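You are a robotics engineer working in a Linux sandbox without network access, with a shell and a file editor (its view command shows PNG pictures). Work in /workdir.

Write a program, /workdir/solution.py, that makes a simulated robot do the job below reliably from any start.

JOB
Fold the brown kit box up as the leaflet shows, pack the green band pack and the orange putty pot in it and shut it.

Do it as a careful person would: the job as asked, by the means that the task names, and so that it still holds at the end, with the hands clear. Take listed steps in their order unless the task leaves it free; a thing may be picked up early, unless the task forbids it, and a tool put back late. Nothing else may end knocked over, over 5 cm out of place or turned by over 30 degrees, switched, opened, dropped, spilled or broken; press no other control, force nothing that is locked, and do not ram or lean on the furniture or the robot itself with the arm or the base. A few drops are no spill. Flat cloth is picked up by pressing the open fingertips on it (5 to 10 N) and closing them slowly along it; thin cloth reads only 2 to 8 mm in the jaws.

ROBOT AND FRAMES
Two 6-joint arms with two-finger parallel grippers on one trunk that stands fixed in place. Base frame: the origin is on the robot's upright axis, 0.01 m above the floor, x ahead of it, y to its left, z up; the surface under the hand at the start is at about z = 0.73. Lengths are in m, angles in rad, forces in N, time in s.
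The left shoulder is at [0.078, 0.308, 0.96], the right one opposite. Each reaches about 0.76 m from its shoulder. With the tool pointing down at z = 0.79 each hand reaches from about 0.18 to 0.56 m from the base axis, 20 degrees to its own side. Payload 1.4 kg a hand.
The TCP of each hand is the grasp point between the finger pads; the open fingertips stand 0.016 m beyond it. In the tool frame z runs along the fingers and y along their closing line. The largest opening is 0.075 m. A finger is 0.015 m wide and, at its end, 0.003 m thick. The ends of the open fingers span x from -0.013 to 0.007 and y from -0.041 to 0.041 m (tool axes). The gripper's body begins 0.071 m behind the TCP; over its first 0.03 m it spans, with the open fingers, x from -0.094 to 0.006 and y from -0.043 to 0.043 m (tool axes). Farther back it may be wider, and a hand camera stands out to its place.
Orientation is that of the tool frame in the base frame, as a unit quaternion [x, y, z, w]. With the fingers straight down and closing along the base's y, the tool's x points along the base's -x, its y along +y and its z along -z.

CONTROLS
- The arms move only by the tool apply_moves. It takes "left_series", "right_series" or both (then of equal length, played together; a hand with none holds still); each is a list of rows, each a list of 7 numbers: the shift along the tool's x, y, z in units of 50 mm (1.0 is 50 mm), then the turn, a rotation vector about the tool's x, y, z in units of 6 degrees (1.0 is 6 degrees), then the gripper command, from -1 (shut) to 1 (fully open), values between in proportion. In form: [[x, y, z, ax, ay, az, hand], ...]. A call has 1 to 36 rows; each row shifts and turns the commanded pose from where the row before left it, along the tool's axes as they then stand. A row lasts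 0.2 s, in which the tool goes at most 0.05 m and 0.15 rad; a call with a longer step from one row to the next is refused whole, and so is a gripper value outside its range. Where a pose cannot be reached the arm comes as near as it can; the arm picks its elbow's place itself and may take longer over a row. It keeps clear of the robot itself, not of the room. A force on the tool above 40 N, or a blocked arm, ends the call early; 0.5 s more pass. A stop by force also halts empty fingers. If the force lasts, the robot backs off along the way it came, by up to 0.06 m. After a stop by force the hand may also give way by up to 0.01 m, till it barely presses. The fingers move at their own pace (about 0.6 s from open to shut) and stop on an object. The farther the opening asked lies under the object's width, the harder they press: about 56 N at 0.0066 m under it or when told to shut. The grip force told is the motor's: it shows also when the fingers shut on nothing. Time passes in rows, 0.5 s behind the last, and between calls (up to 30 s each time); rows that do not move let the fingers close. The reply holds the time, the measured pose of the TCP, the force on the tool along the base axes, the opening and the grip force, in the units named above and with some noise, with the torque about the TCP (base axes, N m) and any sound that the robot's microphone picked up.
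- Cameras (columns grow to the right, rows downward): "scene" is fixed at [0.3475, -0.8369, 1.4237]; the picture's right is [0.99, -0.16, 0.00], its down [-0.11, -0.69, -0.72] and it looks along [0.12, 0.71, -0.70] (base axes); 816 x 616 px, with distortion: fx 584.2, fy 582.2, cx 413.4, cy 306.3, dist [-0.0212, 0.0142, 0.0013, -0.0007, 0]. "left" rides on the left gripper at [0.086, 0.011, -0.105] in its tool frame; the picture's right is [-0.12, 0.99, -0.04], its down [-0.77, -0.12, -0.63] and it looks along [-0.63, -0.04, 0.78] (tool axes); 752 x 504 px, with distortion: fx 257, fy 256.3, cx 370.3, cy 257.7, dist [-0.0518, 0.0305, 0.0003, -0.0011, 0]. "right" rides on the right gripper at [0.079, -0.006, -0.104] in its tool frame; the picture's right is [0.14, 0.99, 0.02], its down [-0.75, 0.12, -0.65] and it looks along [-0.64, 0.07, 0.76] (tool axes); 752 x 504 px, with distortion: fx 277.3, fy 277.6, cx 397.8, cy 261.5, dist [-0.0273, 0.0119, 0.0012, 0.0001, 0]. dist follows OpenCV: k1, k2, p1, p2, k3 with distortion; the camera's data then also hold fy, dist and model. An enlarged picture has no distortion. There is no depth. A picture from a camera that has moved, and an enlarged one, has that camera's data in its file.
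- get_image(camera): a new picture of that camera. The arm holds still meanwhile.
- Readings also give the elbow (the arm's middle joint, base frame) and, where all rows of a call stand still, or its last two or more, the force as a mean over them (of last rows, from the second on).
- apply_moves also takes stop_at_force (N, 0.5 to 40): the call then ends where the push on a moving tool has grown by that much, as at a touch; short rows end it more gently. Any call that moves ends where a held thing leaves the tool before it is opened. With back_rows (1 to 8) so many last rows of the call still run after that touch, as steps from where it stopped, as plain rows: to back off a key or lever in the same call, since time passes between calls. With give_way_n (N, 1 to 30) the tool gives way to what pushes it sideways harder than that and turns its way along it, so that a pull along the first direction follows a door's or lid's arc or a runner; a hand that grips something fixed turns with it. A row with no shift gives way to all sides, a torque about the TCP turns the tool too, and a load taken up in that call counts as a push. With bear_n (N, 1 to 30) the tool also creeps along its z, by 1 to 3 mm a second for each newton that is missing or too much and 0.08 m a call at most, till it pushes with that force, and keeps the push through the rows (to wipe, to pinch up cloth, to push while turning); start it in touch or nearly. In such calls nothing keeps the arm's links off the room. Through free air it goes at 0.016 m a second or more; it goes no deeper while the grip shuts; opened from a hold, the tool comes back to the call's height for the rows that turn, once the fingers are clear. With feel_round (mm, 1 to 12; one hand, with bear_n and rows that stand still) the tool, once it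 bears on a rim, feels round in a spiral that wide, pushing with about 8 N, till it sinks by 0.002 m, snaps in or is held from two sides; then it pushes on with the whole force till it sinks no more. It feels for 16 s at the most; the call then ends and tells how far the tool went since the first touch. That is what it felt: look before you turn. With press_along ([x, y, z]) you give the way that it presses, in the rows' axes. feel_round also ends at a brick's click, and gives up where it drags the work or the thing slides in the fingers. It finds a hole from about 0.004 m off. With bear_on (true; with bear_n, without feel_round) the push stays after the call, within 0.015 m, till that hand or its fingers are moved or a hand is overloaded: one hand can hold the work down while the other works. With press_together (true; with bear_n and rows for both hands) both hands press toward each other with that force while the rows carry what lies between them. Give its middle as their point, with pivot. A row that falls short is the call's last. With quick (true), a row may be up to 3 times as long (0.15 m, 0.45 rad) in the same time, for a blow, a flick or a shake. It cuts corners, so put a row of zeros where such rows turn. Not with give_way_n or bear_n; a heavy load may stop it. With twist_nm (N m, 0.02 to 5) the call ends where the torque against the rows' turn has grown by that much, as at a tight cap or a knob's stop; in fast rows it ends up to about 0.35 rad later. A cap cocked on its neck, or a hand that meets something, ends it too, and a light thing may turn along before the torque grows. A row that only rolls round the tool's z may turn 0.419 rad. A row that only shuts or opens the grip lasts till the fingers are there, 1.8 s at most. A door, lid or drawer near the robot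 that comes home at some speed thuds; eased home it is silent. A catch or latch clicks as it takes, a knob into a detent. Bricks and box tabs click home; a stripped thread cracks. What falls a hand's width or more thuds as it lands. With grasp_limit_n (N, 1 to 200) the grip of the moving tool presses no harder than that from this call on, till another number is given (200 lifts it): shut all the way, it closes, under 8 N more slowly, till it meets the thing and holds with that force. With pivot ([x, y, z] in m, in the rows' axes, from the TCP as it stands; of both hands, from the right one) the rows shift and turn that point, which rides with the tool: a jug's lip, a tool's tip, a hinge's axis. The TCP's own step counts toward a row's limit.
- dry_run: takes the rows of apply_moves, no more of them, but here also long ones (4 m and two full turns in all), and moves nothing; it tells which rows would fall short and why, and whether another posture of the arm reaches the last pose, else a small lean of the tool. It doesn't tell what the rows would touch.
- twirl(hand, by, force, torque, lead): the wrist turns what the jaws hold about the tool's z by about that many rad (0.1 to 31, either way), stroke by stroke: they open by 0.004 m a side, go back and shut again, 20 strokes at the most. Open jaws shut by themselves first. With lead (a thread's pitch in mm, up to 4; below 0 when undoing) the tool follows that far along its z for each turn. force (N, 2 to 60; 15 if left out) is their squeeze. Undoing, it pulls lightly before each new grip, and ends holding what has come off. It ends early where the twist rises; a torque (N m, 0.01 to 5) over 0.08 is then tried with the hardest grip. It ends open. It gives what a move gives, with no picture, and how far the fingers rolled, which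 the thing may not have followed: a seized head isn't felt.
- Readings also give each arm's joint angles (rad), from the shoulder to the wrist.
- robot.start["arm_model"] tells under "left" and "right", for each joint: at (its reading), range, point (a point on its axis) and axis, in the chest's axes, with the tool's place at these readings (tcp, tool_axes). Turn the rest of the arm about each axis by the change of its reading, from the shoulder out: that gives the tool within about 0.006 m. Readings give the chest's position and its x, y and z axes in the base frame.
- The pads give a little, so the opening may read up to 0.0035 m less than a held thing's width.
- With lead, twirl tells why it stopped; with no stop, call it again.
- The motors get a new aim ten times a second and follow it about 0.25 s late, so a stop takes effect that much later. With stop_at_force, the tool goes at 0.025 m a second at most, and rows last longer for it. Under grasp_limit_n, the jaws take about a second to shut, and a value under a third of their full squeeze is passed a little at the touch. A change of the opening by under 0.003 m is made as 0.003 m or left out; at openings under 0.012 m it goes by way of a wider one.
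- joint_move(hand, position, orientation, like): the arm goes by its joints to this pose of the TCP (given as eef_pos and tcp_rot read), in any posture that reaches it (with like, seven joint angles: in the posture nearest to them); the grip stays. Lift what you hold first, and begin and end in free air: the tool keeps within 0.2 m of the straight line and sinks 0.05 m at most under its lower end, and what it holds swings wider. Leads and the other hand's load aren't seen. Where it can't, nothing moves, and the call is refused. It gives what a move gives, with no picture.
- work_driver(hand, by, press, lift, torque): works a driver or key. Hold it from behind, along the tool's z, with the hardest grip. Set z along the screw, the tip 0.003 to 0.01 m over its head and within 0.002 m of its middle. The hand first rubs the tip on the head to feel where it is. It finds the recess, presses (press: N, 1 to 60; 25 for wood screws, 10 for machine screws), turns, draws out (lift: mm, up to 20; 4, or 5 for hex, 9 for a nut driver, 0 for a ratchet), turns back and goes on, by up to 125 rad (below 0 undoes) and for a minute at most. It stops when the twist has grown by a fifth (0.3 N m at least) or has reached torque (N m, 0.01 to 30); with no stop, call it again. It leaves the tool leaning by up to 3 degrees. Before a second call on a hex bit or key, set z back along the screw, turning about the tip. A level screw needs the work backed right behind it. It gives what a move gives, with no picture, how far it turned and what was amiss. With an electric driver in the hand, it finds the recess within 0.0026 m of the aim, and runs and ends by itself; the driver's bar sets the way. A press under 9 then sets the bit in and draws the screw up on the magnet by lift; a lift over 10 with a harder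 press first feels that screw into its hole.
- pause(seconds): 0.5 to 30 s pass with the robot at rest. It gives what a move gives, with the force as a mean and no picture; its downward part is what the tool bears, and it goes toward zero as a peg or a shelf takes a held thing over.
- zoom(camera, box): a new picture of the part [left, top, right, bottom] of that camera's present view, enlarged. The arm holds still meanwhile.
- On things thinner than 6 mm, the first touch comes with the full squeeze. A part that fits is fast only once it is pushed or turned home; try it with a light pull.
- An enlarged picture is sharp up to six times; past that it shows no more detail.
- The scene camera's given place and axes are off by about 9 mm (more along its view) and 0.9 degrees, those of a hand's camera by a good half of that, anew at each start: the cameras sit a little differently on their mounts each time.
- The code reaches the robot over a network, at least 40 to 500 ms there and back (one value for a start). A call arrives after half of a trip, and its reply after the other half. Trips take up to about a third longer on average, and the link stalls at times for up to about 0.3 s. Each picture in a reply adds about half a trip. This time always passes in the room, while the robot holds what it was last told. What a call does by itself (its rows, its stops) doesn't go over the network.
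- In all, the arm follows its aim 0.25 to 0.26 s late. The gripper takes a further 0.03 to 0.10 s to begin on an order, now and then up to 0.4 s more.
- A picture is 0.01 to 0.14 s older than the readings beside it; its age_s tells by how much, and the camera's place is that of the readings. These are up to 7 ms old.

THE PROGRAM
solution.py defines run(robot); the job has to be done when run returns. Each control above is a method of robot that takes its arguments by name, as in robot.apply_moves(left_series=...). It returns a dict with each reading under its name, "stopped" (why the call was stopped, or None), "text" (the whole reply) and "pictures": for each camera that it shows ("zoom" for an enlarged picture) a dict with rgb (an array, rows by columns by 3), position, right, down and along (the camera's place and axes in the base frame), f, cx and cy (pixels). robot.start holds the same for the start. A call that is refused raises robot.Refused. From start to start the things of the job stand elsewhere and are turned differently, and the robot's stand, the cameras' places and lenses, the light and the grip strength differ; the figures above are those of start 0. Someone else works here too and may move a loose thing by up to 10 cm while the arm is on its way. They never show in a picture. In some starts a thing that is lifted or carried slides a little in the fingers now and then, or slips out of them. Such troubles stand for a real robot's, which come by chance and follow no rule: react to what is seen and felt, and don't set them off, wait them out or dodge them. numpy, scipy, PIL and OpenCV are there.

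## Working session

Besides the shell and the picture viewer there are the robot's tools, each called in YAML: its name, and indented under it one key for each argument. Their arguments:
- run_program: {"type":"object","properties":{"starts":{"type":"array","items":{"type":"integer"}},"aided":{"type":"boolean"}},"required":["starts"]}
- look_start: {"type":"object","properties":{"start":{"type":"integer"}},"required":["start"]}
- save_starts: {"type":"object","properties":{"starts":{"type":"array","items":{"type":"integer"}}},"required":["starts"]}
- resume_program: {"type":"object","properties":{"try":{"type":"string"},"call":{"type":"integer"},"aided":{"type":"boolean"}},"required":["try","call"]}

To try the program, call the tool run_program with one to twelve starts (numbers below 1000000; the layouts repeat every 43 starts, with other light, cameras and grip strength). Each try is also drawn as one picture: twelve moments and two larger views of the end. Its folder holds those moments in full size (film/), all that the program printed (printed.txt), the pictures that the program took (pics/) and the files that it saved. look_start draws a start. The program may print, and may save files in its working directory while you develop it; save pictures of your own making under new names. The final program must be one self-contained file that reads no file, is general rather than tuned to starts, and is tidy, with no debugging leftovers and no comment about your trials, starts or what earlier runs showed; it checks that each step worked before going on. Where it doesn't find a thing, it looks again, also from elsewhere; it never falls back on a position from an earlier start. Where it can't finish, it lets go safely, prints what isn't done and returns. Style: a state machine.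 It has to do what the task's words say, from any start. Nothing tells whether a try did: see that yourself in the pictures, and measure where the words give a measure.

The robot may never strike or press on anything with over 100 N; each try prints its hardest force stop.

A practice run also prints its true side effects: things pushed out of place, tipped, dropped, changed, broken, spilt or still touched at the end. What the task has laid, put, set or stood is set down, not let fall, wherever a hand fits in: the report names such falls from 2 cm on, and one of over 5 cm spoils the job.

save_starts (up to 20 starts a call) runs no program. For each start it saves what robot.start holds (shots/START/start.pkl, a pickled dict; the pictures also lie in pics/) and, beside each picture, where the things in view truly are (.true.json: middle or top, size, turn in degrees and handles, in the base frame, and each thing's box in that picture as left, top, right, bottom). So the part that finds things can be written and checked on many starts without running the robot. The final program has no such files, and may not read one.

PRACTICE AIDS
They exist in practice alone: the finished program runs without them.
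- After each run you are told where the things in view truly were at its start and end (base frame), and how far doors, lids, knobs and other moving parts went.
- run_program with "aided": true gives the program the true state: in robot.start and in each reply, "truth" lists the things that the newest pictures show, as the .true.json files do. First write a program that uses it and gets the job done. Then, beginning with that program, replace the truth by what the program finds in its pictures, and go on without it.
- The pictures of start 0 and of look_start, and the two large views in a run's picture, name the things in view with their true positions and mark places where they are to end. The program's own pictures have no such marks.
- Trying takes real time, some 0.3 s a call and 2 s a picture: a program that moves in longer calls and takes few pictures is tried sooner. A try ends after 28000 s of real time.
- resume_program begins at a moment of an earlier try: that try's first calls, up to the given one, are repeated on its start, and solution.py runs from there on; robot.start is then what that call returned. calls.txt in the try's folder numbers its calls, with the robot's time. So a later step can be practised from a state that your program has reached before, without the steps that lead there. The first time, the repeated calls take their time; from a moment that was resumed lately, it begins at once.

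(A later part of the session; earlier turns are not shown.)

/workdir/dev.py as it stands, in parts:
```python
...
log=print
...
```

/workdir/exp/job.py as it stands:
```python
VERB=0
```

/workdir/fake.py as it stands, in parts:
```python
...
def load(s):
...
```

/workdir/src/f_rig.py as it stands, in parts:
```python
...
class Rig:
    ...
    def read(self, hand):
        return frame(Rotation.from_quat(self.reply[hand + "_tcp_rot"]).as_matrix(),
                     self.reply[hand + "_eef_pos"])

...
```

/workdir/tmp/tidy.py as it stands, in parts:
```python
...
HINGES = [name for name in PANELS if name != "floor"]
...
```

```bash
cd /workdir && python3 - <<'E'
import pickle,glob,collections,sys
exec(open('dev.py').read())
c=collections.Counter()
for f in sorted(glob.glob('runs/099_start150/fit*.pkl'))[:6]:
    c.update(pickle.load(open(f,'rb'))['truth'].keys())
print([k for k in c if k not in HINGES])
E
rm -f tmp/m.png; python3 - <<'E'
import cv2,numpy as np,glob,re
ds=[f[:-8] for f in sorted(glob.glob('runs/09[5-9]_start*/log.txt')) if 'Nudge' in open(f).read()]+[f'runs/100_start{s}' for s in range(31,43)]
ims=[]
for d in ds:
    fs=sorted(glob.glob(d+'/film/*.png'));a,b=cv2.imread(fs[1]),cv2.imread(fs[-1])
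    h=cv2.cvtColor(a,cv2.COLOR_BGR2HSV);m=((abs(h[...,0].astype(int)-66)<12)&(h[...,1]>130)&(h[...,2]>60)).astype(np.uint8)
    n,l,st,ce=cv2.connectedComponentsWithStats(m)
    if n<2: continue
    x,y=ce[1+st[1:,4].argmax()].astype(int)
    g=[cv2.cvtColor(cv2.getRectSubPix(i,(170,130),(int(x),int(y)+15)),cv2.COLOR_BGR2GRAY) for i in(a,b)]
    c=cv2.resize(np.dstack([g[0],g[0],g[1]]),(238,182));cv2.putText(c,d[5:].replace('_start',':'),(3,15),0,.5,(0,255,255),2);ims.append(c)
while len(ims)%7: ims.append(ims[0]*0)
cv2.imwrite('tmp/m.png',np.vstack([np.hstack(ims[i:i+7]) for i in range(0,len(ims),7)]))
E
```

```text
['B', 'green band pack', 'inside', 'orange putty pot', 'blue plug', 'blue shorts', 'blue lead', 'suction unit']
```

View /workdir/tmp/m.png

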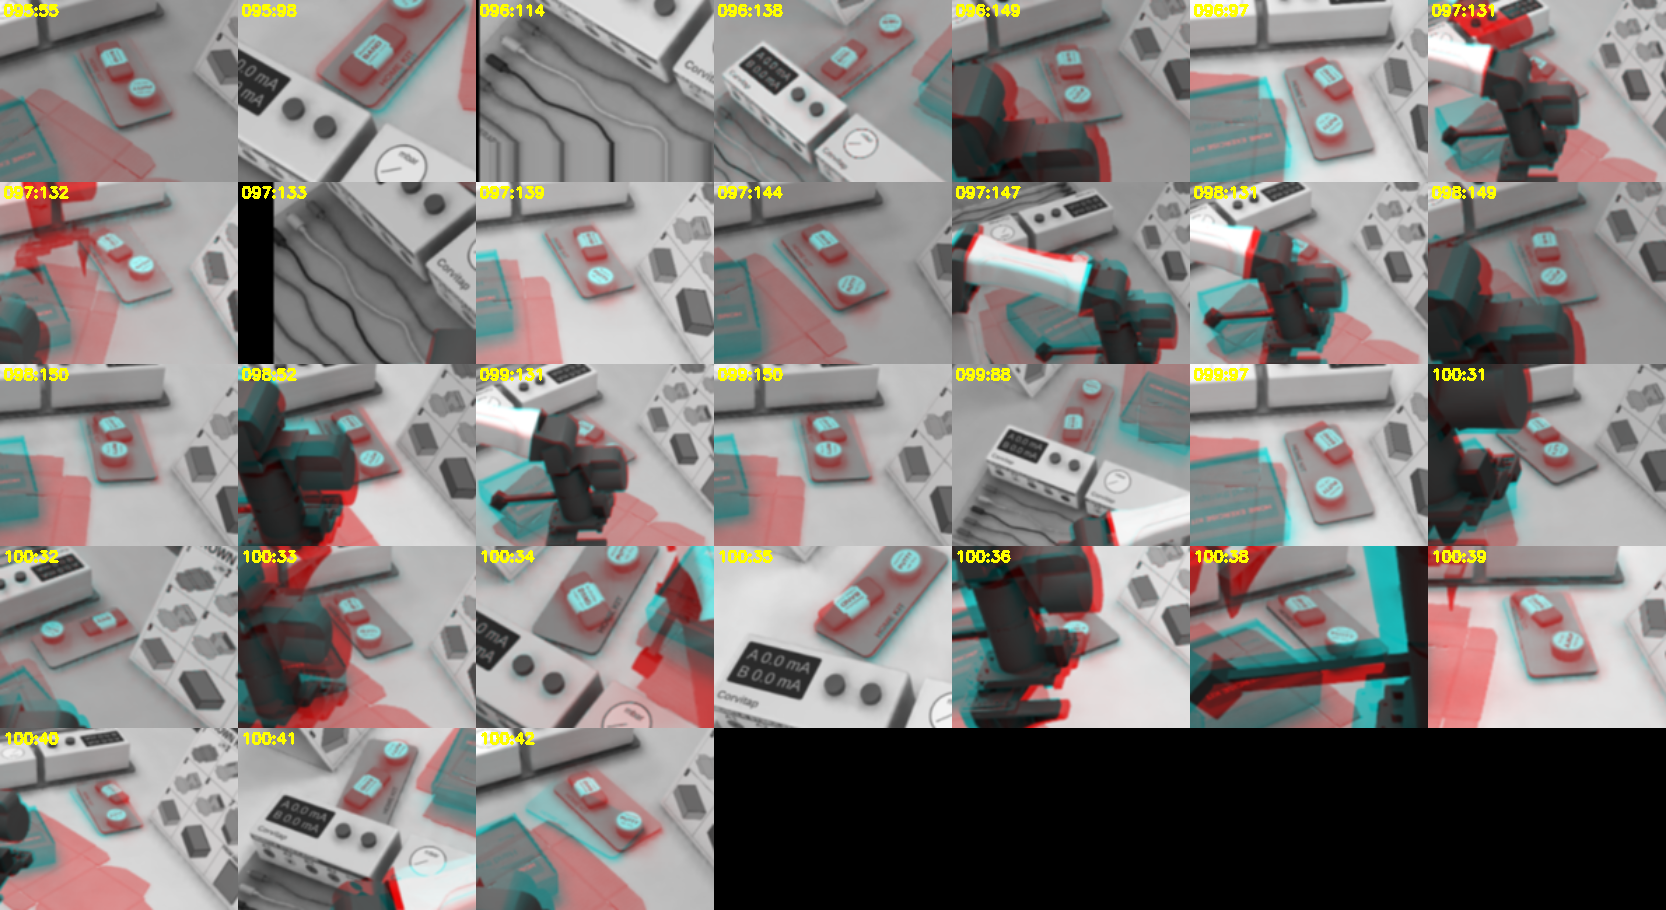

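```bash
cd /workdir && cp solution.py old/tidy100.py && sed -n 8,53p src/f_rig.py; grep -n "def skim" -A20 src/h_skills.py | cut -d- -f2-; grep -n "^def pressing" -A12 src/a_geom.py | cut -d- -f2-; for n in 767_right 783_right; do python3 -c "
import json;d=json.load(open('runs/100_start42/pics/$n.json'));print({k:d[k] for k in d if k in('position','along','right','down')})"; done
```

```text
GUARD = 22
OTHER = {"left": "right", "right": "left"}


class Rig:
    """Drives the robot in true base-frame poses, and keeps the belief up to date."""

    def __init__(self, robot):
        self.robot = robot
        self.reply = robot.start
        self.belief = Belief(robot.start)
        self.scene = View("scene", robot.start["pictures"]["scene"])
        self.command = {hand: self.read(hand) for hand in HANDS}
        self.opening = {hand: self.gap(hand) for hand in HANDS}
        self.adrift = set()
        self.clicked = False
        self.locked = ()
        self.obstacles = {}
        self.hold = None
        self.expected = {}

    def call(self, control, **arguments):
        reply = getattr(self.robot, control)(**arguments)
        if "left_eef_pos" in reply:
            self.reply = reply
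            self.clicked |= bool(re.search("heard:.*click", reply["text"]))
        return reply

    def read(self, hand):
        return frame(Rotation.from_quat(self.reply[hand + "_tcp_rot"]).as_matrix(),
                     self.reply[hand + "_eef_pos"])

    def gap(self, hand):
        return self.reply[hand + "_finger_gap"]

    def pose(self, hand):
        return self.belief.true_pose(hand, self.read(hand))

    def aim(self, hand):
        return self.belief.true_pose(hand, self.command[hand])

    def lag(self, hand):
        """How far the fingertips are from where they are told to be."""
        return apply(self.read(hand), TIP) - apply(self.command[hand], TIP)

    def rows(self, goals, step):
600:    def skim(self, hand, pose, way):
        """Takes the fingertips along just above the card; they rise where they rub, or they would dig in."""
        steps = int(np.linalg.norm(way) / (5 * MM)) + 1
        self.move(hand, [pose], 0.006)
        for _ in range(steps):
            pose = shifted(pose, way / steps + np.interp(self.bearing(hand), (4, 20), (0, 4 * MM)) * Z)
            self.move(hand, [pose], 0.006)
            self.where(hand)
        return pose

    def draw_out(self, walls, covered, stand):
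        """Draws the blank from under a cloth that lies on these points, while the other hand pins the cloth."""
        belief, way = self.belief, self.belief.box[:3, 1]
        x, y, _ = apply(inverse(belief.box), covered).T
        spot = np.clip(x[y >= np.median(y)].mean(), -0.06, 0.06), y.max() + 8 * MM
        pins = self.families(Pin, (spot, np.ptp(y) + 22 * MM), [], [(60, 120), (-5, 5), (18, 40)])
        pin, grip = self.choose(pins, self.grips(walls, stand))
        hand = pin.hand
        self.grip_wall(grip)
        self.home_in(hand, pin.hover)
        start = shifted(self.land(hand, belief.box @ pin.local), 2 * MM * Z)
218:def pressing(hand, pose, force, point=TIP):
    """The command under which the soft arm, held at this pose, pushes with this force."""
    joints = solve_joints(hand, pose)[0]
    links = link_frames(hand, joints)
    points, axes = joint_lines(links)
    torques = cross(axes, apply(pose, point) - points) @ force
    return forward(hand, joints + torques / JOINT_STIFFNESS) @ inverse(links[-1] @ TOOL_AT_ZERO) @ pose
{'position': [0.5967, -0.125, 0.8413], 'right': [-0.8469, 0.0697, -0.5271], 'down': [-0.4943, 0.2621, 0.8288], 'along': [0.1959, 0.9625, -0.1875]}
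{'position': [0.5556, -0.1427, 0.8401], 'right': [-0.9966, -0.0249, -0.0788], 'down': [-0.0825, 0.2505, 0.9646], 'along': [-0.0042, 0.9678, -0.2516]}
```

```bash
cd /workdir && cmp solution.py old/tidy100.py && echo same && ls && ls -d */100_* 2>/dev/null | head -20
```

```text
same
A
B
F
FK
L
P
S
__pycache__
dev.py
ed.py
exp
fake.py
last
mk
montage.py
old
pics
runs
shots
solution.py
src
start0
strip.py
tmp
runs/100_start31
runs/100_start32
runs/100_start33
runs/100_start34
runs/100_start35
runs/100_start36
runs/100_start37
runs/100_start38
runs/100_start39
runs/100_start40
runs/100_start41
runs/100_start42
```

```bash
cd /workdir && grep -n "def " src/j_pack.py && sed -n '/def nudge/,/^    def [a-mo-z]/p' src/j_pack.py
```

```text
13:def stowed_by(item, place):
18:def straddle(lean, roll, gap):
30:    def __init__(self, item, box, hand, end, aside, turn, lean, roll, along, slack):
47:    def __repr__(self):
50:    def pose(self, up, turn=0):
53:    def stands(self, box):
62:    def __init__(self, item, aside, hand, veer, turn, lean):
70:    def __repr__(self):
73:    def pose(self, up, way=0):
76:    def path(self):
81:    def stands(self, box):
90:    def pose(self, up, way=0):
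98:    def path(self):
105:    def __init__(self, item, other, others, hand, taken, about, turn, x, y, lean, roll):
116:    def __repr__(self):
119:    def pose(self, box, up):
123:    def hover(self, box):
126:    def stands(self, box):
133:    def __init__(self, robot):
138:    def loose(self):
141:    def sight(self, item, views):
159:    def seek(self, item):
174:    def peer(self, hand, target, turn=0):
179:    def takes(self, item):
194:    def puts(self, take):
200:    def choose_for(self, item, families):
211:    def way_to_fetch(self, item):
213:        def nudging(kind, aside):
224:    def fetch(self, item):
240:    def nudge(self, nudge, trim):
245:    def take(self, take, trim):
260:    def carrying(self, hand):
263:    def carry(self, goal):
270:    def check_grip(self):
287:    def put(self):
298:    def set_down(self, pose, gap, lift):
309:    def __init__(self, hands, stand, step):
318:    def choose(self, *search):
325:    def strain(self):
328:    def travel(self, *_):
    def nudge(self, nudge, trim):
        nudge.item.leaning = False
        *path, away = (shifted(pose, trim) for pose in nudge.path())
        self.move(nudge.hand, [*(pressing(nudge.hand, pose, -nudge.force * Z) for pose in path), away], 0.006)

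    def take(self, take, trim):
```

```bash
cd /workdir && cat src/j_pack.py
```

```text
# ----------------------------------------------------------------------------
# Packing
# ----------------------------------------------------------------------------

STOWAGE = np.array([76, 65]) * MM
PINCH = 11 * MM
SEATED = 6 * MM  # How much deeper in the jaws a held item sits than the middle of the pads.
SHADED = 3 * MM  # How much nearer to the camera an item in the box lies than its colours show.


def stowed_by(item, place):
    """How far an item at this place in the box keeps from where wings and flap come down."""
    return STOWAGE - np.abs(apply(place, item.footprint)[:, :2]).max(0)


def straddle(lean, roll, gap):
    """The tool with its lowest fingertip on the ground and the middle of its pads over the origin."""
    rot = spin(Y, -lean) @ DOWN
    pose = frame(spin(X, roll)) @ tip_pose(rot[:, 2] * 9 * MM, rot, TIP - 4 * MM * X * (1 - abs(rot[2, 0])))
    return shifted(pose, -min(apply(pose, lowest_tip(rot, side * gap / 2))[2] for side in SIGNS) * Z)


class Take(Plan):
    """The jaws take an item by its sides, once it is drawn aside; if it lies askew, they first turn it square."""

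    touching = ("flat",)

    def __init__(self, item, box, hand, end, aside, turn, lean, roll, along, slack):
        self.item, self.hand, self.aside, self.lean, self.along = item, hand, aside, lean, along
        self.askew = 0 if item.round else turn
        self.gap = min(item.size[1] + slack + 0.55 * MM * abs(self.askew), OPEN)
        aside = aside @ item.pose[:3, :3]
        self.base = frame(spin(Z, end), aside) @ frame(spin(Z, turn), along * X)
        self.local = straddle(lean, roll, self.gap)
        points = apply(self.base @ self.local, [TIP + side * self.gap / 2 * Y for side in (0, *SIGNS)])
        if aside.any():
            points = np.vstack([points, item.body + aside])
        outside = (np.abs(apply(inverse(box) @ item.pose, points)) - PANELS["floor"].outline.max(0))[:, :2].max(1)
        self.spare = [(outside * np.sign(outside[0])).min() - (15 * MM if aside.any() else 4 * MM)]
        self.cost = (lean ** 2 / 130 + roll ** 2 / 8 + self.askew ** 2 / 15) * MM
        self.cost += 3.5 * MM * np.linalg.norm(aside / MM) ** 0.5
        self.cost += 0.2 * (along / item.size[0]) ** 2 + 2 * (22 * MM - slack)
        self.text = f"Take {hand} {item.name[:5]} e{end:.0f} s{(aside[:2]*1000).round()} t{turn:.0f} l{lean:.0f} r{roll:.0f} a{along*1000:.0f} g{self.gap*1000:.0f}"

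    def __repr__(self):
        return self.text

    def pose(self, up, turn=0):
        return shifted(self.item.pose @ self.base @ frame(spin(Z, turn)) @ self.local, up * Z)

    def stands(self, box):
        return [(self.pose(*key), self.gap, ()) for key in ((3 * MM, 0), (3 * MM, self.askew), (0.05, 0))]


class Nudge(Plan):
    """Shut fingertips feel for the top of an item, go down behind it and draw it to where it can be taken."""

    touching, gap, force = ("flat",), SHUT, 0

    def __init__(self, item, aside, hand, veer, turn, lean):
        self.hand, self.item, self.aside = hand, item, aside
        bearing = bearing_of(self.item.pose[:3, 3] - SHOULDER[hand]) + veer
        self.rot = attitude(bearing + turn, bearing + 180, lean)
        self.berth = (9 + 7.5 * max(self.rot[:, 2] @ unit(aside) / self.rot[2, 2], 0)) * MM
        self.cost = (lean ** 2 / 130 + turn ** 2 / 400) * MM
        self.text = f"Nudge {hand} v{veer:.0f} t{turn:.0f} l{lean:.0f}"

    def __repr__(self):
        return self.text

    def pose(self, up, way=0):
        return tip_pose(apply(self.item.pose, (self.item.size[2] + up) * Z) + way, self.rot, lowest_tip(self.rot))

    def path(self):
        behind, low = -unit(self.aside) * (self.item.size[1] / 2 + self.berth), -0.66 * self.item.size[2]
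        end = behind + self.aside + unit(self.aside) * 6 * MM
        return [self.pose(*key) for key in ((8 * MM, 0), (8 * MM, behind), (low, behind), (low, end), (0.04, end))]

    def stands(self, box):
        return [(pose, SHUT, ()) for pose in (self.pose(0.05), *self.path())]


class Flatten(Nudge):
    """Shut fingertips bear on an item that does not lie level, and draw it along."""

    force = 4

    def pose(self, up, way=0):
        item = self.item
        body = apply(item.pose, item.body)
        middle = body.mean(0)
        top = min(item.size[2] / 2 / abs(item.pose[2, 2]), body[:, 2].max() - middle[2])
        sunk = min(middle[2] + top - body[:, 2].min() - item.size[2], np.linalg.norm(way) / 3)
        return tip_pose(middle + (top + up - sunk) * Z + way, self.rot, lowest_tip(self.rot))

    def path(self):
        return [self.pose(*key) for key in ((-MM, 0), (-MM, self.aside), (0.05, self.aside))]


class Put(Plan):
    """Sets a held item down in the box; if the hand leans less than it did, the floor turns it level in the jaws."""

    def __init__(self, item, other, others, hand, taken, about, turn, x, y, lean, roll):
        self.item, self.hand, self.gap, self.tilt = item, hand, item.size[1] + 9 * MM, abs(lean - taken)
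        self.place = frame(spin(Z, about + turn), (x, y, HALF_CARD))
        self.local = straddle(lean, roll, self.gap)
        fingers = apply(self.pose(IDENTITY, 0), hand_parts(round(self.gap, 3))[:2].reshape(-1, 3))
        reach = (np.vstack([apply(self.place, item.body), fingers]) @ ROUND.T).max(0)
        apart = max(((apply(place, other.body) @ ROUND.T).min(0) - reach).max() for place in others)
        self.spare = np.r_[2 * stowed_by(item, self.place), apart - (8 * MM if other.packed is None else 0)]
        self.cost = (self.tilt ** 2 / 40 + roll ** 2 / 4) * MM
        self.text = f"Put {hand} {x*1000:.0f},{y*1000:.0f} y{about+turn:.0f} l{lean:.0f} r{roll:.0f} {self.spare*1000}"

    def __repr__(self):
        return self.text

    def pose(self, box, up):
        along = 0 if self.item.round else apply(self.item.grip, TIP - PINCH * Z)[0]
        return box @ self.place @ shifted(self.local, (along + SEATED) * X + up * Z)

    def hover(self, box):
        return self.pose(box, 0.075 + 0.7 * self.item.size[0] * np.sin(np.radians(self.tilt)))

    def stands(self, box):
        return [(pose, self.gap, ()) for pose in (self.pose(box, 2 * MM), self.pose(box, 0.04), self.hover(box))]


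class Packer(Hands):
    """Finds the items, takes them and sets them down in the box."""

    def __init__(self, robot):
        super().__init__(robot)
        self.items, self.map, self.taken = make_items(), None, None

    @property
    def loose(self):
        return [item for item in self.items if item.packed is None]

    def sight(self, item, views):
        """Takes in where these views show an item lying; tells whether they do."""
        pose, share, view = max(((*item.find(self.belief, self.map, view), view) for view in views),
                                key=lambda found: found[1])
        report_item(item, pose, share)
        if share > 0.6:
            if item.pose is not None and pose[:3, 0] @ item.pose[:3, 0] < 0:
                pose = pose @ frame(spin(Z, 180))
            item.pose, self.obstacles[item.name] = pose, apply(pose, item.bulk)
            nearer = unit((self.belief.camera(view)[0] - pose)[:3, 3] * [1, 1, 0])
            item.leaning, place = item.propped, inverse(self.belief.box) @ shifted(pose, SHADED * nearer)
            spare = stowed_by(item, place).min() if self.locked else -np.inf
            item.inside = place if spare > -0.02 else None
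            if spare > -item.leeway and not item.fallen:
                item.packed = place
                del self.obstacles[item.name]
        return share > 0.6

    def seek(self, item):
        """Looks for an item where it was last seen, and then all over the table."""
        centre = self.belief.box[:3, 3]
        targets = [] if item.pose is None else [item.pose[:3, 3]]
        for target in targets + [centre + way for way in (0.15 * X, 0 * X, 0.12 * X - 0.15 * Y)]:
            for hand, turn in itertools.product(HANDS[::1 if target[1] > -0.05 else -1], (0, 45)):
                with contextlib.suppress(NoRoom):
                    view = self.peer(hand, target, turn)
                    for other in self.loose:
                        if other is not item:
                            self.sight(other, [view])
                    if self.sight(item, [view]):
                        return
        raise Trouble("the %s is not to be seen" % item.name)

    def peer(self, hand, target, turn=0):
        self.park(OTHER[hand])
        self.travel(hand, self.viewpoint(hand, target, turn, 0, 0.13), OPEN)
        return self.picture(hand)

    def takes(self, item):
        found = []
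        for hand in HANDS:
            way = (item.pose[:3, 3] - SHOULDER[hand])[:2]
            far = np.interp(np.linalg.norm(way), (0.5, 0.7), (0, 1))
            if item.round:
                ends, turn, along = [bearing_of(way) - bearing_of(item.pose[:3, 0])], 100 - 75 * far, 9 * MM
                asides = [0 * X, 0.06 * heading(120), 0.06 * heading(-120)]
            else:
                ends, turn, along = (0, 180), 22, 32 * MM
                asides = np.outer((0, 35, 85, 130, -40), -np.sign(item.pose[0, 1]) * item.pose[:3, 1] * MM)
            found += self.families(Take, (item, self.belief.box, hand), [ends, asides],
                                   [(-turn, turn), (45 * far - 10, 55), (-10, 10), (-along, 0), (13 * MM, 22 * MM)])
        return found

    def puts(self, take):
        other, = (each for each in self.items if each is not take.item)
        others = [other.packed] if other.packed is not None else other.berths
        return self.families(Put, (take.item, other, others, take.hand, take.lean), [(-90, -45, 0, 45, 90) * 2],
                             [(-25, 25), (-0.05, 0.05), (-0.038, 0.038), (-15, 35), (-8, 8)])

    def choose_for(self, item, families):
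        """The best plan for handling an item, which does not count as being in the way itself."""
        obstacles = self.obstacles
        self.obstacles = {name: piece for name, piece in obstacles.items() if name != item.name}
        self.obstacles.update({other.name: apply(self.belief.box @ other.packed, other.body)
                               for other in self.items if other.packed is not None})
        try:
            return self.choose(families)[0]
        finally:
            self.obstacles = obstacles

    def way_to_fetch(self, item):
        """A plan that takes an item so that it can be put into the box, or first draws it aside for that."""
        def nudging(kind, aside):
            return self.choose_for(item,
                                   self.families(kind, (item, aside), [HANDS * 2], [(-40, 40), (-90, 90), (15, 62)]))

        if item.propped:
            return nudging(Flatten, 0.035 * item.levelling)
        take = self.choose_for(item, self.takes(item))
        item.grip = shifted(straddle(take.lean, 0, 0), take.along * X + 2 * MM * Z)
        self.choose_for(item, self.puts(take))
        return nudging(Nudge, take.aside) if take.aside.any() else take

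    def fetch(self, item):
        """Takes or nudges an item; plans anew where the hand, once over it, sees it lie elsewhere."""
        if item.inside is not None:
            item.pose = self.belief.box @ item.inside
        for _ in range(3):
            plan = self.way_to_fetch(item)
            hand, expected = plan.hand, plan.pose(0.05)
            self.park(OTHER[hand])
            self.travel(hand, expected, plan.gap)
            if not self.sight(item, [self.picture(hand)]):
                break
            if np.linalg.norm(apply(plan.pose(0.05), WRIST) - apply(expected, WRIST)) < 0.02:
                trim = (self.land(hand, plan.pose(0)) - plan.pose(0))[:3, 3]
                return self.nudge(plan, trim) if plan.aside.any() else self.take(plan, trim)
        raise Trouble("the %s is no longer where it was" % item.name)

    def nudge(self, nudge, trim):
        nudge.item.leaning = False
        *path, away = (shifted(pose, trim) for pose in nudge.path())
        self.move(nudge.hand, [*(pressing(nudge.hand, pose, -nudge.force * Z) for pose in path), away], 0.006)

    def take(self, take, trim):
        hand, item = take.hand, take.item
        pose, squaring = (shifted(take.pose(2.5 * MM, turn), trim) for turn in (0, take.askew))
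        self.move(hand, [pose, SHUT, SHUT], 0.01, grasp_limit_n=14)
        if abs(take.askew) > 4:
            log('askew', self.gap(hand))
            self.move(hand, [squaring], 0.005)
            self.move(hand, [take.gap, take.gap, pose, pose, SHUT, SHUT], 0.005)
        self.where(hand)
        if not -6 * MM < self.gap(hand) - item.size[1] < 9 * MM:
            raise Trouble("the jaws have missed the %s" % item.name)
        self.taken = take
        del self.obstacles[item.name]
        self.move(hand, [take.pose(0.05)], 0.02)

    def carrying(self, hand):
        return bool(self.taken) and self.taken.hand == hand and self.gap(hand) > self.taken.item.size[1] / 2

    def carry(self, goal):
        hand, item = self.taken.hand, self.taken.item
        space = self.space(hand)
        space.load = apply(inverse(item.grip), block(*zip(item.body.min(0) - 8 * MM, item.body.max(0) + 8 * MM)))[None]
        self.move(hand, space.route(self.aim(hand), goal, self.gap(hand)), 0.03)
        self.anchor(hand)

    def check_grip(self):
        """Sees how the item now sits in the jaws, and where the box is below it."""
        hand, item = self.taken.hand, self.taken.item
        view = self.picture(hand)
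        camera, (rays, plain) = self.belief.camera(view)[0], item.rays(view)
        if not self.carrying(hand):
            raise Trouble("the %s has slipped out of the jaws" % item.name)
        pose = self.pose(hand) @ inverse(item.grip)
        own = unit(rays) @ unit(apply(inverse(camera), pose[:3, 3])) > 0.8
        if own.any():
            seen, share = item.fit(camera, rays[own], plain[own], [pose], (0.012, 0.001, 0.004, 0.02, 0.15, 0.02))
            log('in hand', round(share, 2), (inverse(pose) @ seen)[:3, 3] * 1000, np.degrees(rotvec((inverse(pose) @ seen)[:3, :3])))
            pose = seen if share > 0.3 else pose
        item.grip = inverse(pose) @ self.pose(hand)
        view.hide([apply(inverse(camera) @ pose, item.body[::5])])
        self.take_in([view], {})

    def put(self):
        hand, item, belief = self.taken.hand, self.taken.item, self.belief
        put, = self.choose(self.puts(self.taken))
        self.carry(put.hover(belief.box))
        self.check_grip()
        trim = self.settle(hand, put.hover(belief.box))
        self.set_down(shifted(put.pose(belief.box, 0), trim), put.gap, 0.075)
        item.pose = belief.box @ put.place
        if not self.sight(item, [self.picture(hand)]):
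            self.seek(item)

    def set_down(self, pose, gap, lift):
        hand = self.taken.hand
        self.move(hand, [shifted(pose, 1.5 * MM * Z)], 0.01, stop_at_force=GUARD)
        self.where(hand)
        self.taken.item.fallen, self.taken = not self.carrying(hand), None
        self.move(hand, [gap, gap, gap, shifted(pose, lift * Z)], 0.015)


class Rehearsal(Packer):
    """Plans a step, up to its first move, for the box at a stand; notes the plans and their room."""

    def __init__(self, hands, stand, step):
        vars(self).update(vars(hands), belief=copy.deepcopy(hands.belief), stand=stand, plans=[], room=np.inf)
        self.elsewhere = (stand != hands.belief.stand).any()
        if self.elsewhere:
            self.hold = None
            self.belief.expect_box(*stand, MM, 1)
        with contextlib.suppress(Trouble):
            step(self)

    def choose(self, *search):
        room, plans = roomiest(*search)
        self.room = min(self.room, room)
        self.plans.append(plans)
        return plans or self.travel()

    @property
    def strain(self):
        return sum(plan.cost for plans in self.plans for plan in plans or ()) - 20 * min(self.room, ENOUGH)

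    def travel(self, *_):
        raise Trouble("a rehearsal makes no moves")

    move = travel
```

```bash
cd /workdir && wc -l src/* && grep -n "def \|^class " src/c_*.py src/b_*.py src/d_*.py | head -150; sed -n 700,730p runs/100_start42/calls.txt | cut -c1-260
```

```text
   224 src/a_geom.py
    76 src/b_box.py
   250 src/c_belief.py
   235 src/d_fit.py
   220 src/e_room.py
   240 src/f_rig.py
   418 src/g_strokes.py
   646 src/h_skills.py
   253 src/i_table.py
   331 src/j_pack.py
   427 src/k_job.py
  3320 total
src/c_belief.py:10:def twist(values):
src/c_belief.py:14:def twist_columns(rot, point):
src/c_belief.py:22:class Belief:
src/c_belief.py:25:    def __init__(self, start):
src/c_belief.py:49:    def values(self, name):
src/c_belief.py:53:    def box(self):
src/c_belief.py:58:    def yaw(self):
src/c_belief.py:62:    def stand(self):
src/c_belief.py:65:    def box_at(self, stand):
src/c_belief.py:69:    def angles(self):
src/c_belief.py:72:    def index(self, hinge):
src/c_belief.py:75:    def doubt(self, hinge):
src/c_belief.py:78:    def forget(self, index, value, spread):
src/c_belief.py:83:    def expect(self, hinge, degrees, spread):
src/c_belief.py:86:    def expect_box(self, x, y, yaw, spread, turn):
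src/c_belief.py:91:    def loosen_box(self, spread, turn):
src/c_belief.py:94:    def loosen_arm(self, hand, times=1):
src/c_belief.py:99:    def links(self, hand, read):
src/c_belief.py:112:    def true_pose(self, hand, read):
src/c_belief.py:116:    def read_pose(self, hand, true):
src/c_belief.py:123:    def tool_slopes(self, hand, read):
src/c_belief.py:136:    def camera(self, view):
src/c_belief.py:148:    def measure(self, slopes, misses, noise):
src/c_belief.py:160:def nearest_rotation(axes):
src/c_belief.py:165:class View:
src/c_belief.py:168:    def __init__(self, name, picture):
src/c_belief.py:181:    def contrast(self):
src/c_belief.py:188:    def pixels(self, points):
src/c_belief.py:199:    def inside(self, pixels, border=3):
src/c_belief.py:202:    def hide(self, parts):
src/c_belief.py:214:def sample(image, pixels):
src/c_belief.py:220:def find_wedge(grey, at, outline):
src/c_belief.py:230:def find_fingertips(belief, hand, views):
src/c_belief.py:238:    def project(points, change=np.zeros(6)):
src/b_box.py:10:class Panel:
src/b_box.py:13:    def __init__(self, parent, hinge, outward, outline):
src/b_box.py:26:    def spot(self, out, along=0.0, up=0.0):
src/b_box.py:31:def make_panels():
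src/b_box.py:32:    def mirrored(half):
src/b_box.py:35:    def flipped(points, sx, sy=1):
src/b_box.py:63:def panel_frame(name, angles):
src/b_box.py:71:def panel_frames(angles):
src/b_box.py:75:def outlines(angles):
src/d_fit.py:7:def edge_samples():
src/d_fit.py:31:def carried_by():
src/d_fit.py:44:def card_depths(frames, rays, margin):
src/d_fit.py:60:class Sketch:
src/d_fit.py:63:    def __init__(self, view, box_in_camera, angles):
src/d_fit.py:109:def edge_strength(view, sketch, reach):
src/d_fit.py:113:    def across(image, shift):
src/d_fit.py:127:def fit_box(belief, views, rounds=8):
src/d_fit.py:191:def guesses(before, folds):
src/d_fit.py:204:def search_folds(belief, views, folds):
src/d_fit.py:223:def search_knocks(best, views, hinges):
700 1391.8 s apply_moves
701 1394.1 s apply_moves
702 1394.2 s get_image
703 1402.1 s apply_moves
704 1402.9 s apply_moves
705 1409.1 s apply_moves
706 1409.2 s get_image
707 1416.4 s apply_moves
708 1422.6 s apply_moves
709 1422.7 s get_image
710 1424.8 s apply_moves
711 1425.6 s apply_moves
712 1426.6 s apply_moves
713 1427.3 s apply_moves
714 1428.1 s apply_moves
715 1428.9 s apply_moves
716 1429.7 s apply_moves
717 1430.4 s apply_moves
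718 1438.2 s apply_moves
719 1439.8 s apply_moves
720 1447.3 s apply_moves
721 1453.5 s apply_moves
722 1453.6 s get_image
723 1460.9 s apply_moves
724 1469.0 s apply_moves
725 1469.0 s get_image
726 1472.7 s apply_moves
727 1475.4 s apply_moves
728 1483.4 s apply_moves
729 1484.5 s apply_moves
730 1485.3 s joint_move
```

```bash
cd /workdir && cat src/f_rig.py && sed -n '/def land/,/^    def [a-km-z]/p' src/*.py && sed -n '/def skim/,/^    def [a-rt-z]/p' src/*.py
```

```text
# ----------------------------------------------------------------------------
# Moving and looking
# ----------------------------------------------------------------------------

OPEN, SHUT = 0.075, 0.0
GUARD = 22
OTHER = {"left": "right", "right": "left"}


class Rig:
    """Drives the robot in true base-frame poses, and keeps the belief up to date."""

    def __init__(self, robot):
        self.robot = robot
        self.reply = robot.start
        self.belief = Belief(robot.start)
        self.scene = View("scene", robot.start["pictures"]["scene"])
        self.command = {hand: self.read(hand) for hand in HANDS}
        self.opening = {hand: self.gap(hand) for hand in HANDS}
        self.adrift = set()
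        self.clicked = False
        self.locked = ()
        self.obstacles = {}
        self.hold = None
        self.expected = {}

    def call(self, control, **arguments):
        reply = getattr(self.robot, control)(**arguments)
        if "left_eef_pos" in reply:
            self.reply = reply
            self.clicked |= bool(re.search("heard:.*click", reply["text"]))
        return reply

    def read(self, hand):
        return frame(Rotation.from_quat(self.reply[hand + "_tcp_rot"]).as_matrix(),
                     self.reply[hand + "_eef_pos"])

    def gap(self, hand):
        return self.reply[hand + "_finger_gap"]

    def pose(self, hand):
        return self.belief.true_pose(hand, self.read(hand))

    def aim(self, hand):
        return self.belief.true_pose(hand, self.command[hand])

    def lag(self, hand):
        """How far the fingertips are from where they are told to be."""
        return apply(self.read(hand), TIP) - apply(self.command[hand], TIP)

    def rows(self, goals, step):
        """Cuts goals into rows: the goal's number, and for each hand its read pose and opening."""
        now, rows = {hand: (self.command[hand], self.opening[hand]) for hand in goals[0]}, []
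        for number, goal in enumerate(goals):
            ends, count = dict(now), 1
            for hand, end in goal.items():
                pose, opening = now[hand]
                if np.isscalar(end):
                    now[hand] = ends[hand] = pose, end
                    continue
                end, wanted = end if isinstance(end, tuple) else (end, opening)
                ends[hand] = within_reach(hand, self.belief.read_pose(hand, end)), wanted
                way = inverse(pose) @ ends[hand][0]
                turn = np.linalg.norm(rotvec(way[:3, :3])) / min(0.145, 12 * step)
                count = max(count, int(max(np.linalg.norm(way[:3, 3]) / step, turn,
                                           abs(wanted - opening) / step)) + 1)
            for share in np.arange(1, count + 1) / count:
                rows.append((number,
                             {hand: (blend(pose, ends[hand][0], share), opening + (ends[hand][1] - opening) * share)
                                      for hand, (pose, opening) in now.items()}))
            now = ends
        return rows

    def series(self, rows):
        """Rows as the robot takes them: for each hand, the steps from its present command on."""
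        series, now = collections.defaultdict(list), dict(self.command)
        for _, row in rows:
            for hand, (pose, opening) in row.items():
                way, now[hand] = inverse(now[hand]) @ pose, pose
                grip = np.clip(2 * opening / OPEN - 1, -1, 1)
                turn = np.degrees(rotvec(way[:3, :3]))
                series[hand + "_series"].append(np.r_[way[:3, 3] / 0.05, turn / 6, grip].tolist())
        return series

    def would_meet(self, goals, step):
        """Whether the robot would cut this move short to keep clear of itself."""
        return "would meet" in self.robot.dry_run(**self.series(self.rows(goals, step)[:36]))["text"]

    def move_together(self, goals, step=0.045, **options):
        """Takes the hands through goals; each gives a hand a pose, an opening, or both."""
        rows = self.rows(goals, step)
        for first in range(0, len(rows), 36):
            reply = self.call("apply_moves", **self.series(rows[first:first + 36]), **options)
            for hand, end in rows[:first + 36][-1][1].items():
                self.command[hand], self.opening[hand] = end
            if reply["stopped"] or "out of reach" in reply["text"]:
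                for hand in HANDS if reply["stopped"] else goals[0]:
                    self.command[hand] = self.read(hand)
                    self.adrift.add(hand)
                released = re.search(r"row (\d+).*left the tool", reply["text"])
                if not released:
                    raise Trouble("a move was cut short")
                number, row = rows[:first + int(released[1])][-1]
                self.opening.update({hand: opening for hand, (_, opening) in row.items()})
                self.move_together(goals[number:], step, **options)
                return

    def move(self, hand, path, step=0.045, **options):
        self.move_together([{hand: goal} for goal in path], step, **options)

    @property
    def table(self):
        return self.belief.box[2, 3] - HALF_CARD

    def space(self, hand, touching=(), alone=False, box=None):
        """The space for an arm: beside the other one as it stands, or alone."""
        other = OTHER[hand]
        pieces = [(block(*PLATFORM), 10 * MM),
                  *((piece, (-1, -0.025) if name[0] in touching else 0) for name, piece in self.obstacles.items())]
        if not alone:
            pieces += zip(arm_parts(other, self.pose(other), self.gap(other)), 2 * PADDING)
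        offsets = solve_joints(hand, self.read(hand))[0] - solve_joints(hand, self.pose(hand))[0]
        return Space(hand, offsets, self.belief.box if box is None else box, self.belief.angles, pieces, touching)

    def travel(self, hand, goal, gap):
        if np.linalg.norm((self.aim(hand) - goal) * (0.1, 0.1, 0.1, 1)) > 0.08:
            self.belief.loosen_arm(hand)
        route = self.space(hand).route(self.aim(hand), goal, gap)
        self.opening[hand] = gap
        self.move(hand, route, grasp_limit_n=200)
        self.anchor(hand)

    def anchor(self, hand):
        """A stop leaves the commanded pose only roughly known; a move by the joints, in free air, sets it anew."""
        if hand in self.adrift:
            pose = self.command[hand]
            with contextlib.suppress(self.robot.Refused):
                if not self.call("joint_move", hand=hand, position=pose[:3, 3].tolist(),
                                 orientation=Rotation.from_matrix(pose[:3, :3]).as_quat().tolist(),
                                 like=list(self.reply[hand + "_joint angles"]))["stopped"]:
                    self.adrift.remove(hand)

    def park(self, hand):
        goal = forward(hand, PARKED[hand])
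        if np.abs(self.aim(hand) - goal).max() > 0.02:
            self.travel(hand, goal, self.opening[hand])

    def settle(self, hand, pose, step=0.015):
        """Goes to a pose in free air and makes up for the arm's lag; gives the amount made up."""
        self.move(hand, [pose], step, stop_at_force=GUARD)
        trim = -0.7 * np.clip(self.lag(hand), -4 * MM, 4 * MM)
        self.move(hand, [shifted(pose, trim)], step)
        return trim

    def bearing(self, hand):
        return self.reply[hand + "_ft_force"][2]

    def land(self, hand, pose):
        """Lowers the fingertips at this pose till they touch; gives the command that just takes them there."""
        trim = self.settle(hand, shifted(pose, 6 * MM * Z)) * [1, 1, 0]
        free = np.clip(self.lag(hand)[2], 2 * MM, 5 * MM)
        for depth in np.arange(1, 19, 1.7) * MM:
            self.move(hand, [shifted(pose, trim - depth * Z)], 0.004)
            lag = self.lag(hand)[2]
            if self.bearing(hand) > (6 if lag > 3 * MM else 8) or lag > free + 6 * MM:
                self.where(hand)
                return shifted(pose, trim + (apply(self.pose(hand), TIP) - apply(pose, TIP)) * Z)
        raise Trouble("the fingertips met nothing")

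    def felt_height(self, hand, tip, height, tolerance=7 * MM):
        """Takes in that this point of the tool touches at this height in the box's frame."""
        point = apply(self.pose(hand), tip)
        slopes = np.r_[Z, np.cross(point, Z)] @ self.belief.tool_slopes(hand, self.read(hand))
        slopes[self.belief.part["box"]] -= np.r_[Z, np.cross(point - self.belief.box[:3, 3], Z)]
        miss = height - apply(inverse(self.belief.box), point)[2] - 0.07 * MM * self.bearing(hand)
        log('felt', round(miss * 1000, 1))
        if abs(miss) > tolerance:
            raise Trouble("the fingertips came down on something else")
        self.belief.measure(slopes, miss, 0.4 * MM)

    def picture(self, name):
        """A hand camera's picture, or the scene camera's enlarged round the box; arms masked."""
        if name == "scene":
            frames = panel_frames(self.belief.angles)
            corners = np.vstack([apply(frames[n], panel.outline) for n, panel in PANELS.items()])
            camera = self.belief.camera(self.scene)[0]
            pixels = self.scene.pixels(apply(inverse(camera) @ self.belief.box, corners))
            low = np.clip(pixels.min(0) - 35, 0, self.scene.size - 60)
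            high = np.clip(pixels.max(0) + 35, 60, self.scene.size)
            reply = self.call("zoom", camera=name, box=[int(v) for v in (*low, *high)])
            view = View(name, reply["pictures"]["zoom"])
        else:
            view = View(name, self.call("get_image", camera=name)["pictures"][name])
        self.mask_robot(view)
        return view

    def mask_robot(self, view):
        parts = [block(*PLATFORM)]
        for hand in HANDS:
            links, own = self.belief.links(hand, self.read(hand)), hand_parts(self.gap(hand))
            parts += [apply(self.pose(hand), p) for p in (own[:-2] if hand == view.name else own)]
            parts += [apply(links[index], p) for index, p in LINK_PARTS]
        to_camera = inverse(self.belief.camera(view)[0])
        view.hide([apply(to_camera, part) for part in parts])

    def overview(self):
        view = View("scene", self.call("get_image", camera="scene")["pictures"]["scene"])
        self.mask_robot(view)
        return view

    def look(self, *names):
        """Brings the belief up to date, with the folds that the last stroke is expected to have left."""
        self.take_in([self.picture(name) for name in names], self.expected)

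    def take_in(self, views, folds, upset=False):
        """Fits the box to these views; where it is not as believed, doubts arms, place and folds in turn."""
        angles = self.belief.angles
        raised = [name for name in HINGES
                  if name not in self.locked and max(angles[name], angles.get(PANELS[name].parent, 0)) > 5]
        unsure = [name for name in HINGES if self.belief.doubt(name) > 8 and name not in folds]
        for name in raised if folds else ():
            self.belief.expect(name, angles[name], max(self.belief.doubt(name), 2.5))
        best = search_folds(self.belief, views, folds)
        if best.share < 0.7:
            bent = copy.deepcopy(self.belief)
            for hand in {view.name for view in views} & {*HANDS}:
                bent.loosen_arm(hand, 3.5)
            fit = search_folds(bent, views, folds)
            best = fit if fit.share > best.share + 0.08 and fit.found > best.found else best
        if best.share < 0.6:
            moved = copy.deepcopy(self.belief)
            locate_box(moved, [*views, self.overview()], np.arange(-48, 49, 4), folds)
            best = max(best, search_folds(moved, views, folds), key=lambda fit: fit.score)
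        best = search_knocks(best, views, unsure + (raised if best.share < 0.6 or upset else []))
        report(self.belief, views, folds, best.share, best.belief)
        if best.share < 0.45:
            raise Unseen("the box does not look as expected")
        self.belief.mean, self.belief.cov, self.expected = best.belief.mean, best.belief.cov, {}
    def land(self, hand, pose):
        """Lowers the fingertips at this pose till they touch; gives the command that just takes them there."""
        trim = self.settle(hand, shifted(pose, 6 * MM * Z)) * [1, 1, 0]
        free = np.clip(self.lag(hand)[2], 2 * MM, 5 * MM)
        for depth in np.arange(1, 19, 1.7) * MM:
            self.move(hand, [shifted(pose, trim - depth * Z)], 0.004)
            lag = self.lag(hand)[2]
            if self.bearing(hand) > (6 if lag > 3 * MM else 8) or lag > free + 6 * MM:
                self.where(hand)
                return shifted(pose, trim + (apply(self.pose(hand), TIP) - apply(pose, TIP)) * Z)
        raise Trouble("the fingertips met nothing")

    def felt_height(self, hand, tip, height, tolerance=7 * MM):
    def skim(self, hand, pose, way):
        """Takes the fingertips along just above the card; they rise where they rub, or they would dig in."""
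        steps = int(np.linalg.norm(way) / (5 * MM)) + 1
        self.move(hand, [pose], 0.006)
        for _ in range(steps):
            pose = shifted(pose, way / steps + np.interp(self.bearing(hand), (4, 20), (0, 4 * MM)) * Z)
            self.move(hand, [pose], 0.006)
            self.where(hand)
        return pose

    def draw_out(self, walls, covered, stand):
```

```bash
cd /workdir && cat montage.py | head -40; for s in 31 32 33 34 35 36 37 38 39 40 41 42; do echo $s $(ls runs/100_start$s/pics/*.png | wc -l) $(wc -l < runs/100_start$s/calls.txt); done; ls runs/100_start42 runs/100_start42/film; ls runs/100_start42/pics | sort -n | tail -5
```

```text
import sys
from PIL import Image, ImageDraw
def montage(files,out,cols=3,w=640,labels=None):
    ims=[Image.open(f).convert('RGB') if isinstance(f,str) else f for f in files]
    h=int(w*ims[0].height/ims[0].width)
    rows=(len(ims)+cols-1)//cols
    M=Image.new('RGB',(cols*w,rows*h))
    for i,im in enumerate(ims):
        im=im.resize((w,h),Image.LANCZOS)
        d=ImageDraw.Draw(im); d.text((3,3),labels[i] if labels else (files[i][-40:] if isinstance(files[i],str) else str(i)),fill=(255,255,0))
        M.paste(im,((i%cols)*w,(i//cols)*h))
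    M.save(out)
if __name__=='__main__':
    montage(sys.argv[4:],sys.argv[1],int(sys.argv[2]),int(sys.argv[3]))
31 111 735
32 111 689
33 113 700
34 159 945
35 142 861
36 120 713
37 119 725
38 114 694
39 128 764
40 117 675
41 120 746
42 131 809
runs/100_start42:
calls.txt
film
film.png
pics
printed.txt
solution.py

runs/100_start42/film:
00_0s.png
01_41s.png
02_85s.png
03_150s.png
04_251s.png
05_412s.png
06_585s.png
07_819s.png
08_1022s.png
09_1260s.png
10_1483s.png
11_1754s.png
862_zoom.png
865_left.json
865_left.png
869_right.json
869_right.png
```

```bash
cd /workdir && cat tmp/tk.py | head -40; ls -d runs/09[4-9]_* | tr '\n' ' '; echo; grep -l "Nudge" runs/09[4-9]_*/printed.txt | tr '\n' ' '; grep -n "def where" -A22 dev.py exp/job.py | head -60
```

```text
import glob,re,sys
for r in sys.argv[1:]:
  for f in sorted(glob.glob(f'runs/{r}_start*/log.txt')):
    L=open(f).read().split('\n');t=None;out=[]
    for i,l in enumerate(L):
        m=re.search(r'Take (left|right) (green|orang) e\S+ s\[.*\] (t\S+ l\S+ r\S+ a\S+)',l)
        if m: t=m
        m=re.search(r'tip .* gap (\d+\.\d) (\d+\.\d) tilt',l)
        if t and m and 35<float(m[1])<66 and 4<float(m[2])<25:
            s=f'{t[1][0]} {t[3]} g{m[1]} f{m[2]}'
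            for k in L[i+1:i+14]:
                if 'left the tool' in k: s+=' SLIP'
                q=re.search(r'in hand (\S+) (\[.*?\]) (\[.*\])',k)
                if q: s+=' '+re.sub(r' +',' ',q[2]+q[3])
                q=re.search(r'tip .* gap (\d+\.\d) (\d+\.\d) tilt',k)
                if q: s+=f' ->{q[1]}';break
            if t[2]=='green': out.append(s)
            t=None
    for s in out[:1]: print(f[5:-8].replace('_start',':'),s)
runs/094_start106 runs/094_start49 runs/094_start50 runs/094_start52 runs/094_start55 runs/094_start64 runs/094_start65 runs/094_start66 runs/094_start67 runs/094_start69 runs/094_start70 runs/094_start95 runs/095_start55 runs/095_start87 runs/095_start88 runs/095_start90 runs/095_start91 runs/095_start93 runs/095_start94 runs/095_start96 runs/095_start97 runs/095_start98 runs/096_start100 runs/096_start102 runs/096_start111 runs/096_start114 runs/096_start115 runs/096_start138 runs/096_start149 runs/096_start86 runs/096_start87 runs/096_start93 runs/096_start97 runs/096_start99 runs/097_start131 runs/097_start132 runs/097_start133 runs/097_start134 runs/097_start137 runs/097_start139 runs/097_start144 runs/097_start146 runs/097_start147 runs/097_start148 runs/097_start86 runs/097_start93 runs/098_start115 runs/098_start131 runs/098_start146 runs/098_start149 runs/098_start150 runs/098_start152 runs/098_start153 runs/098_start52 runs/099_start131 runs/099_start150 runs/099_start154 runs/099_start87 runs/099_start88 runs/099_start91 runs/099_start97 
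```

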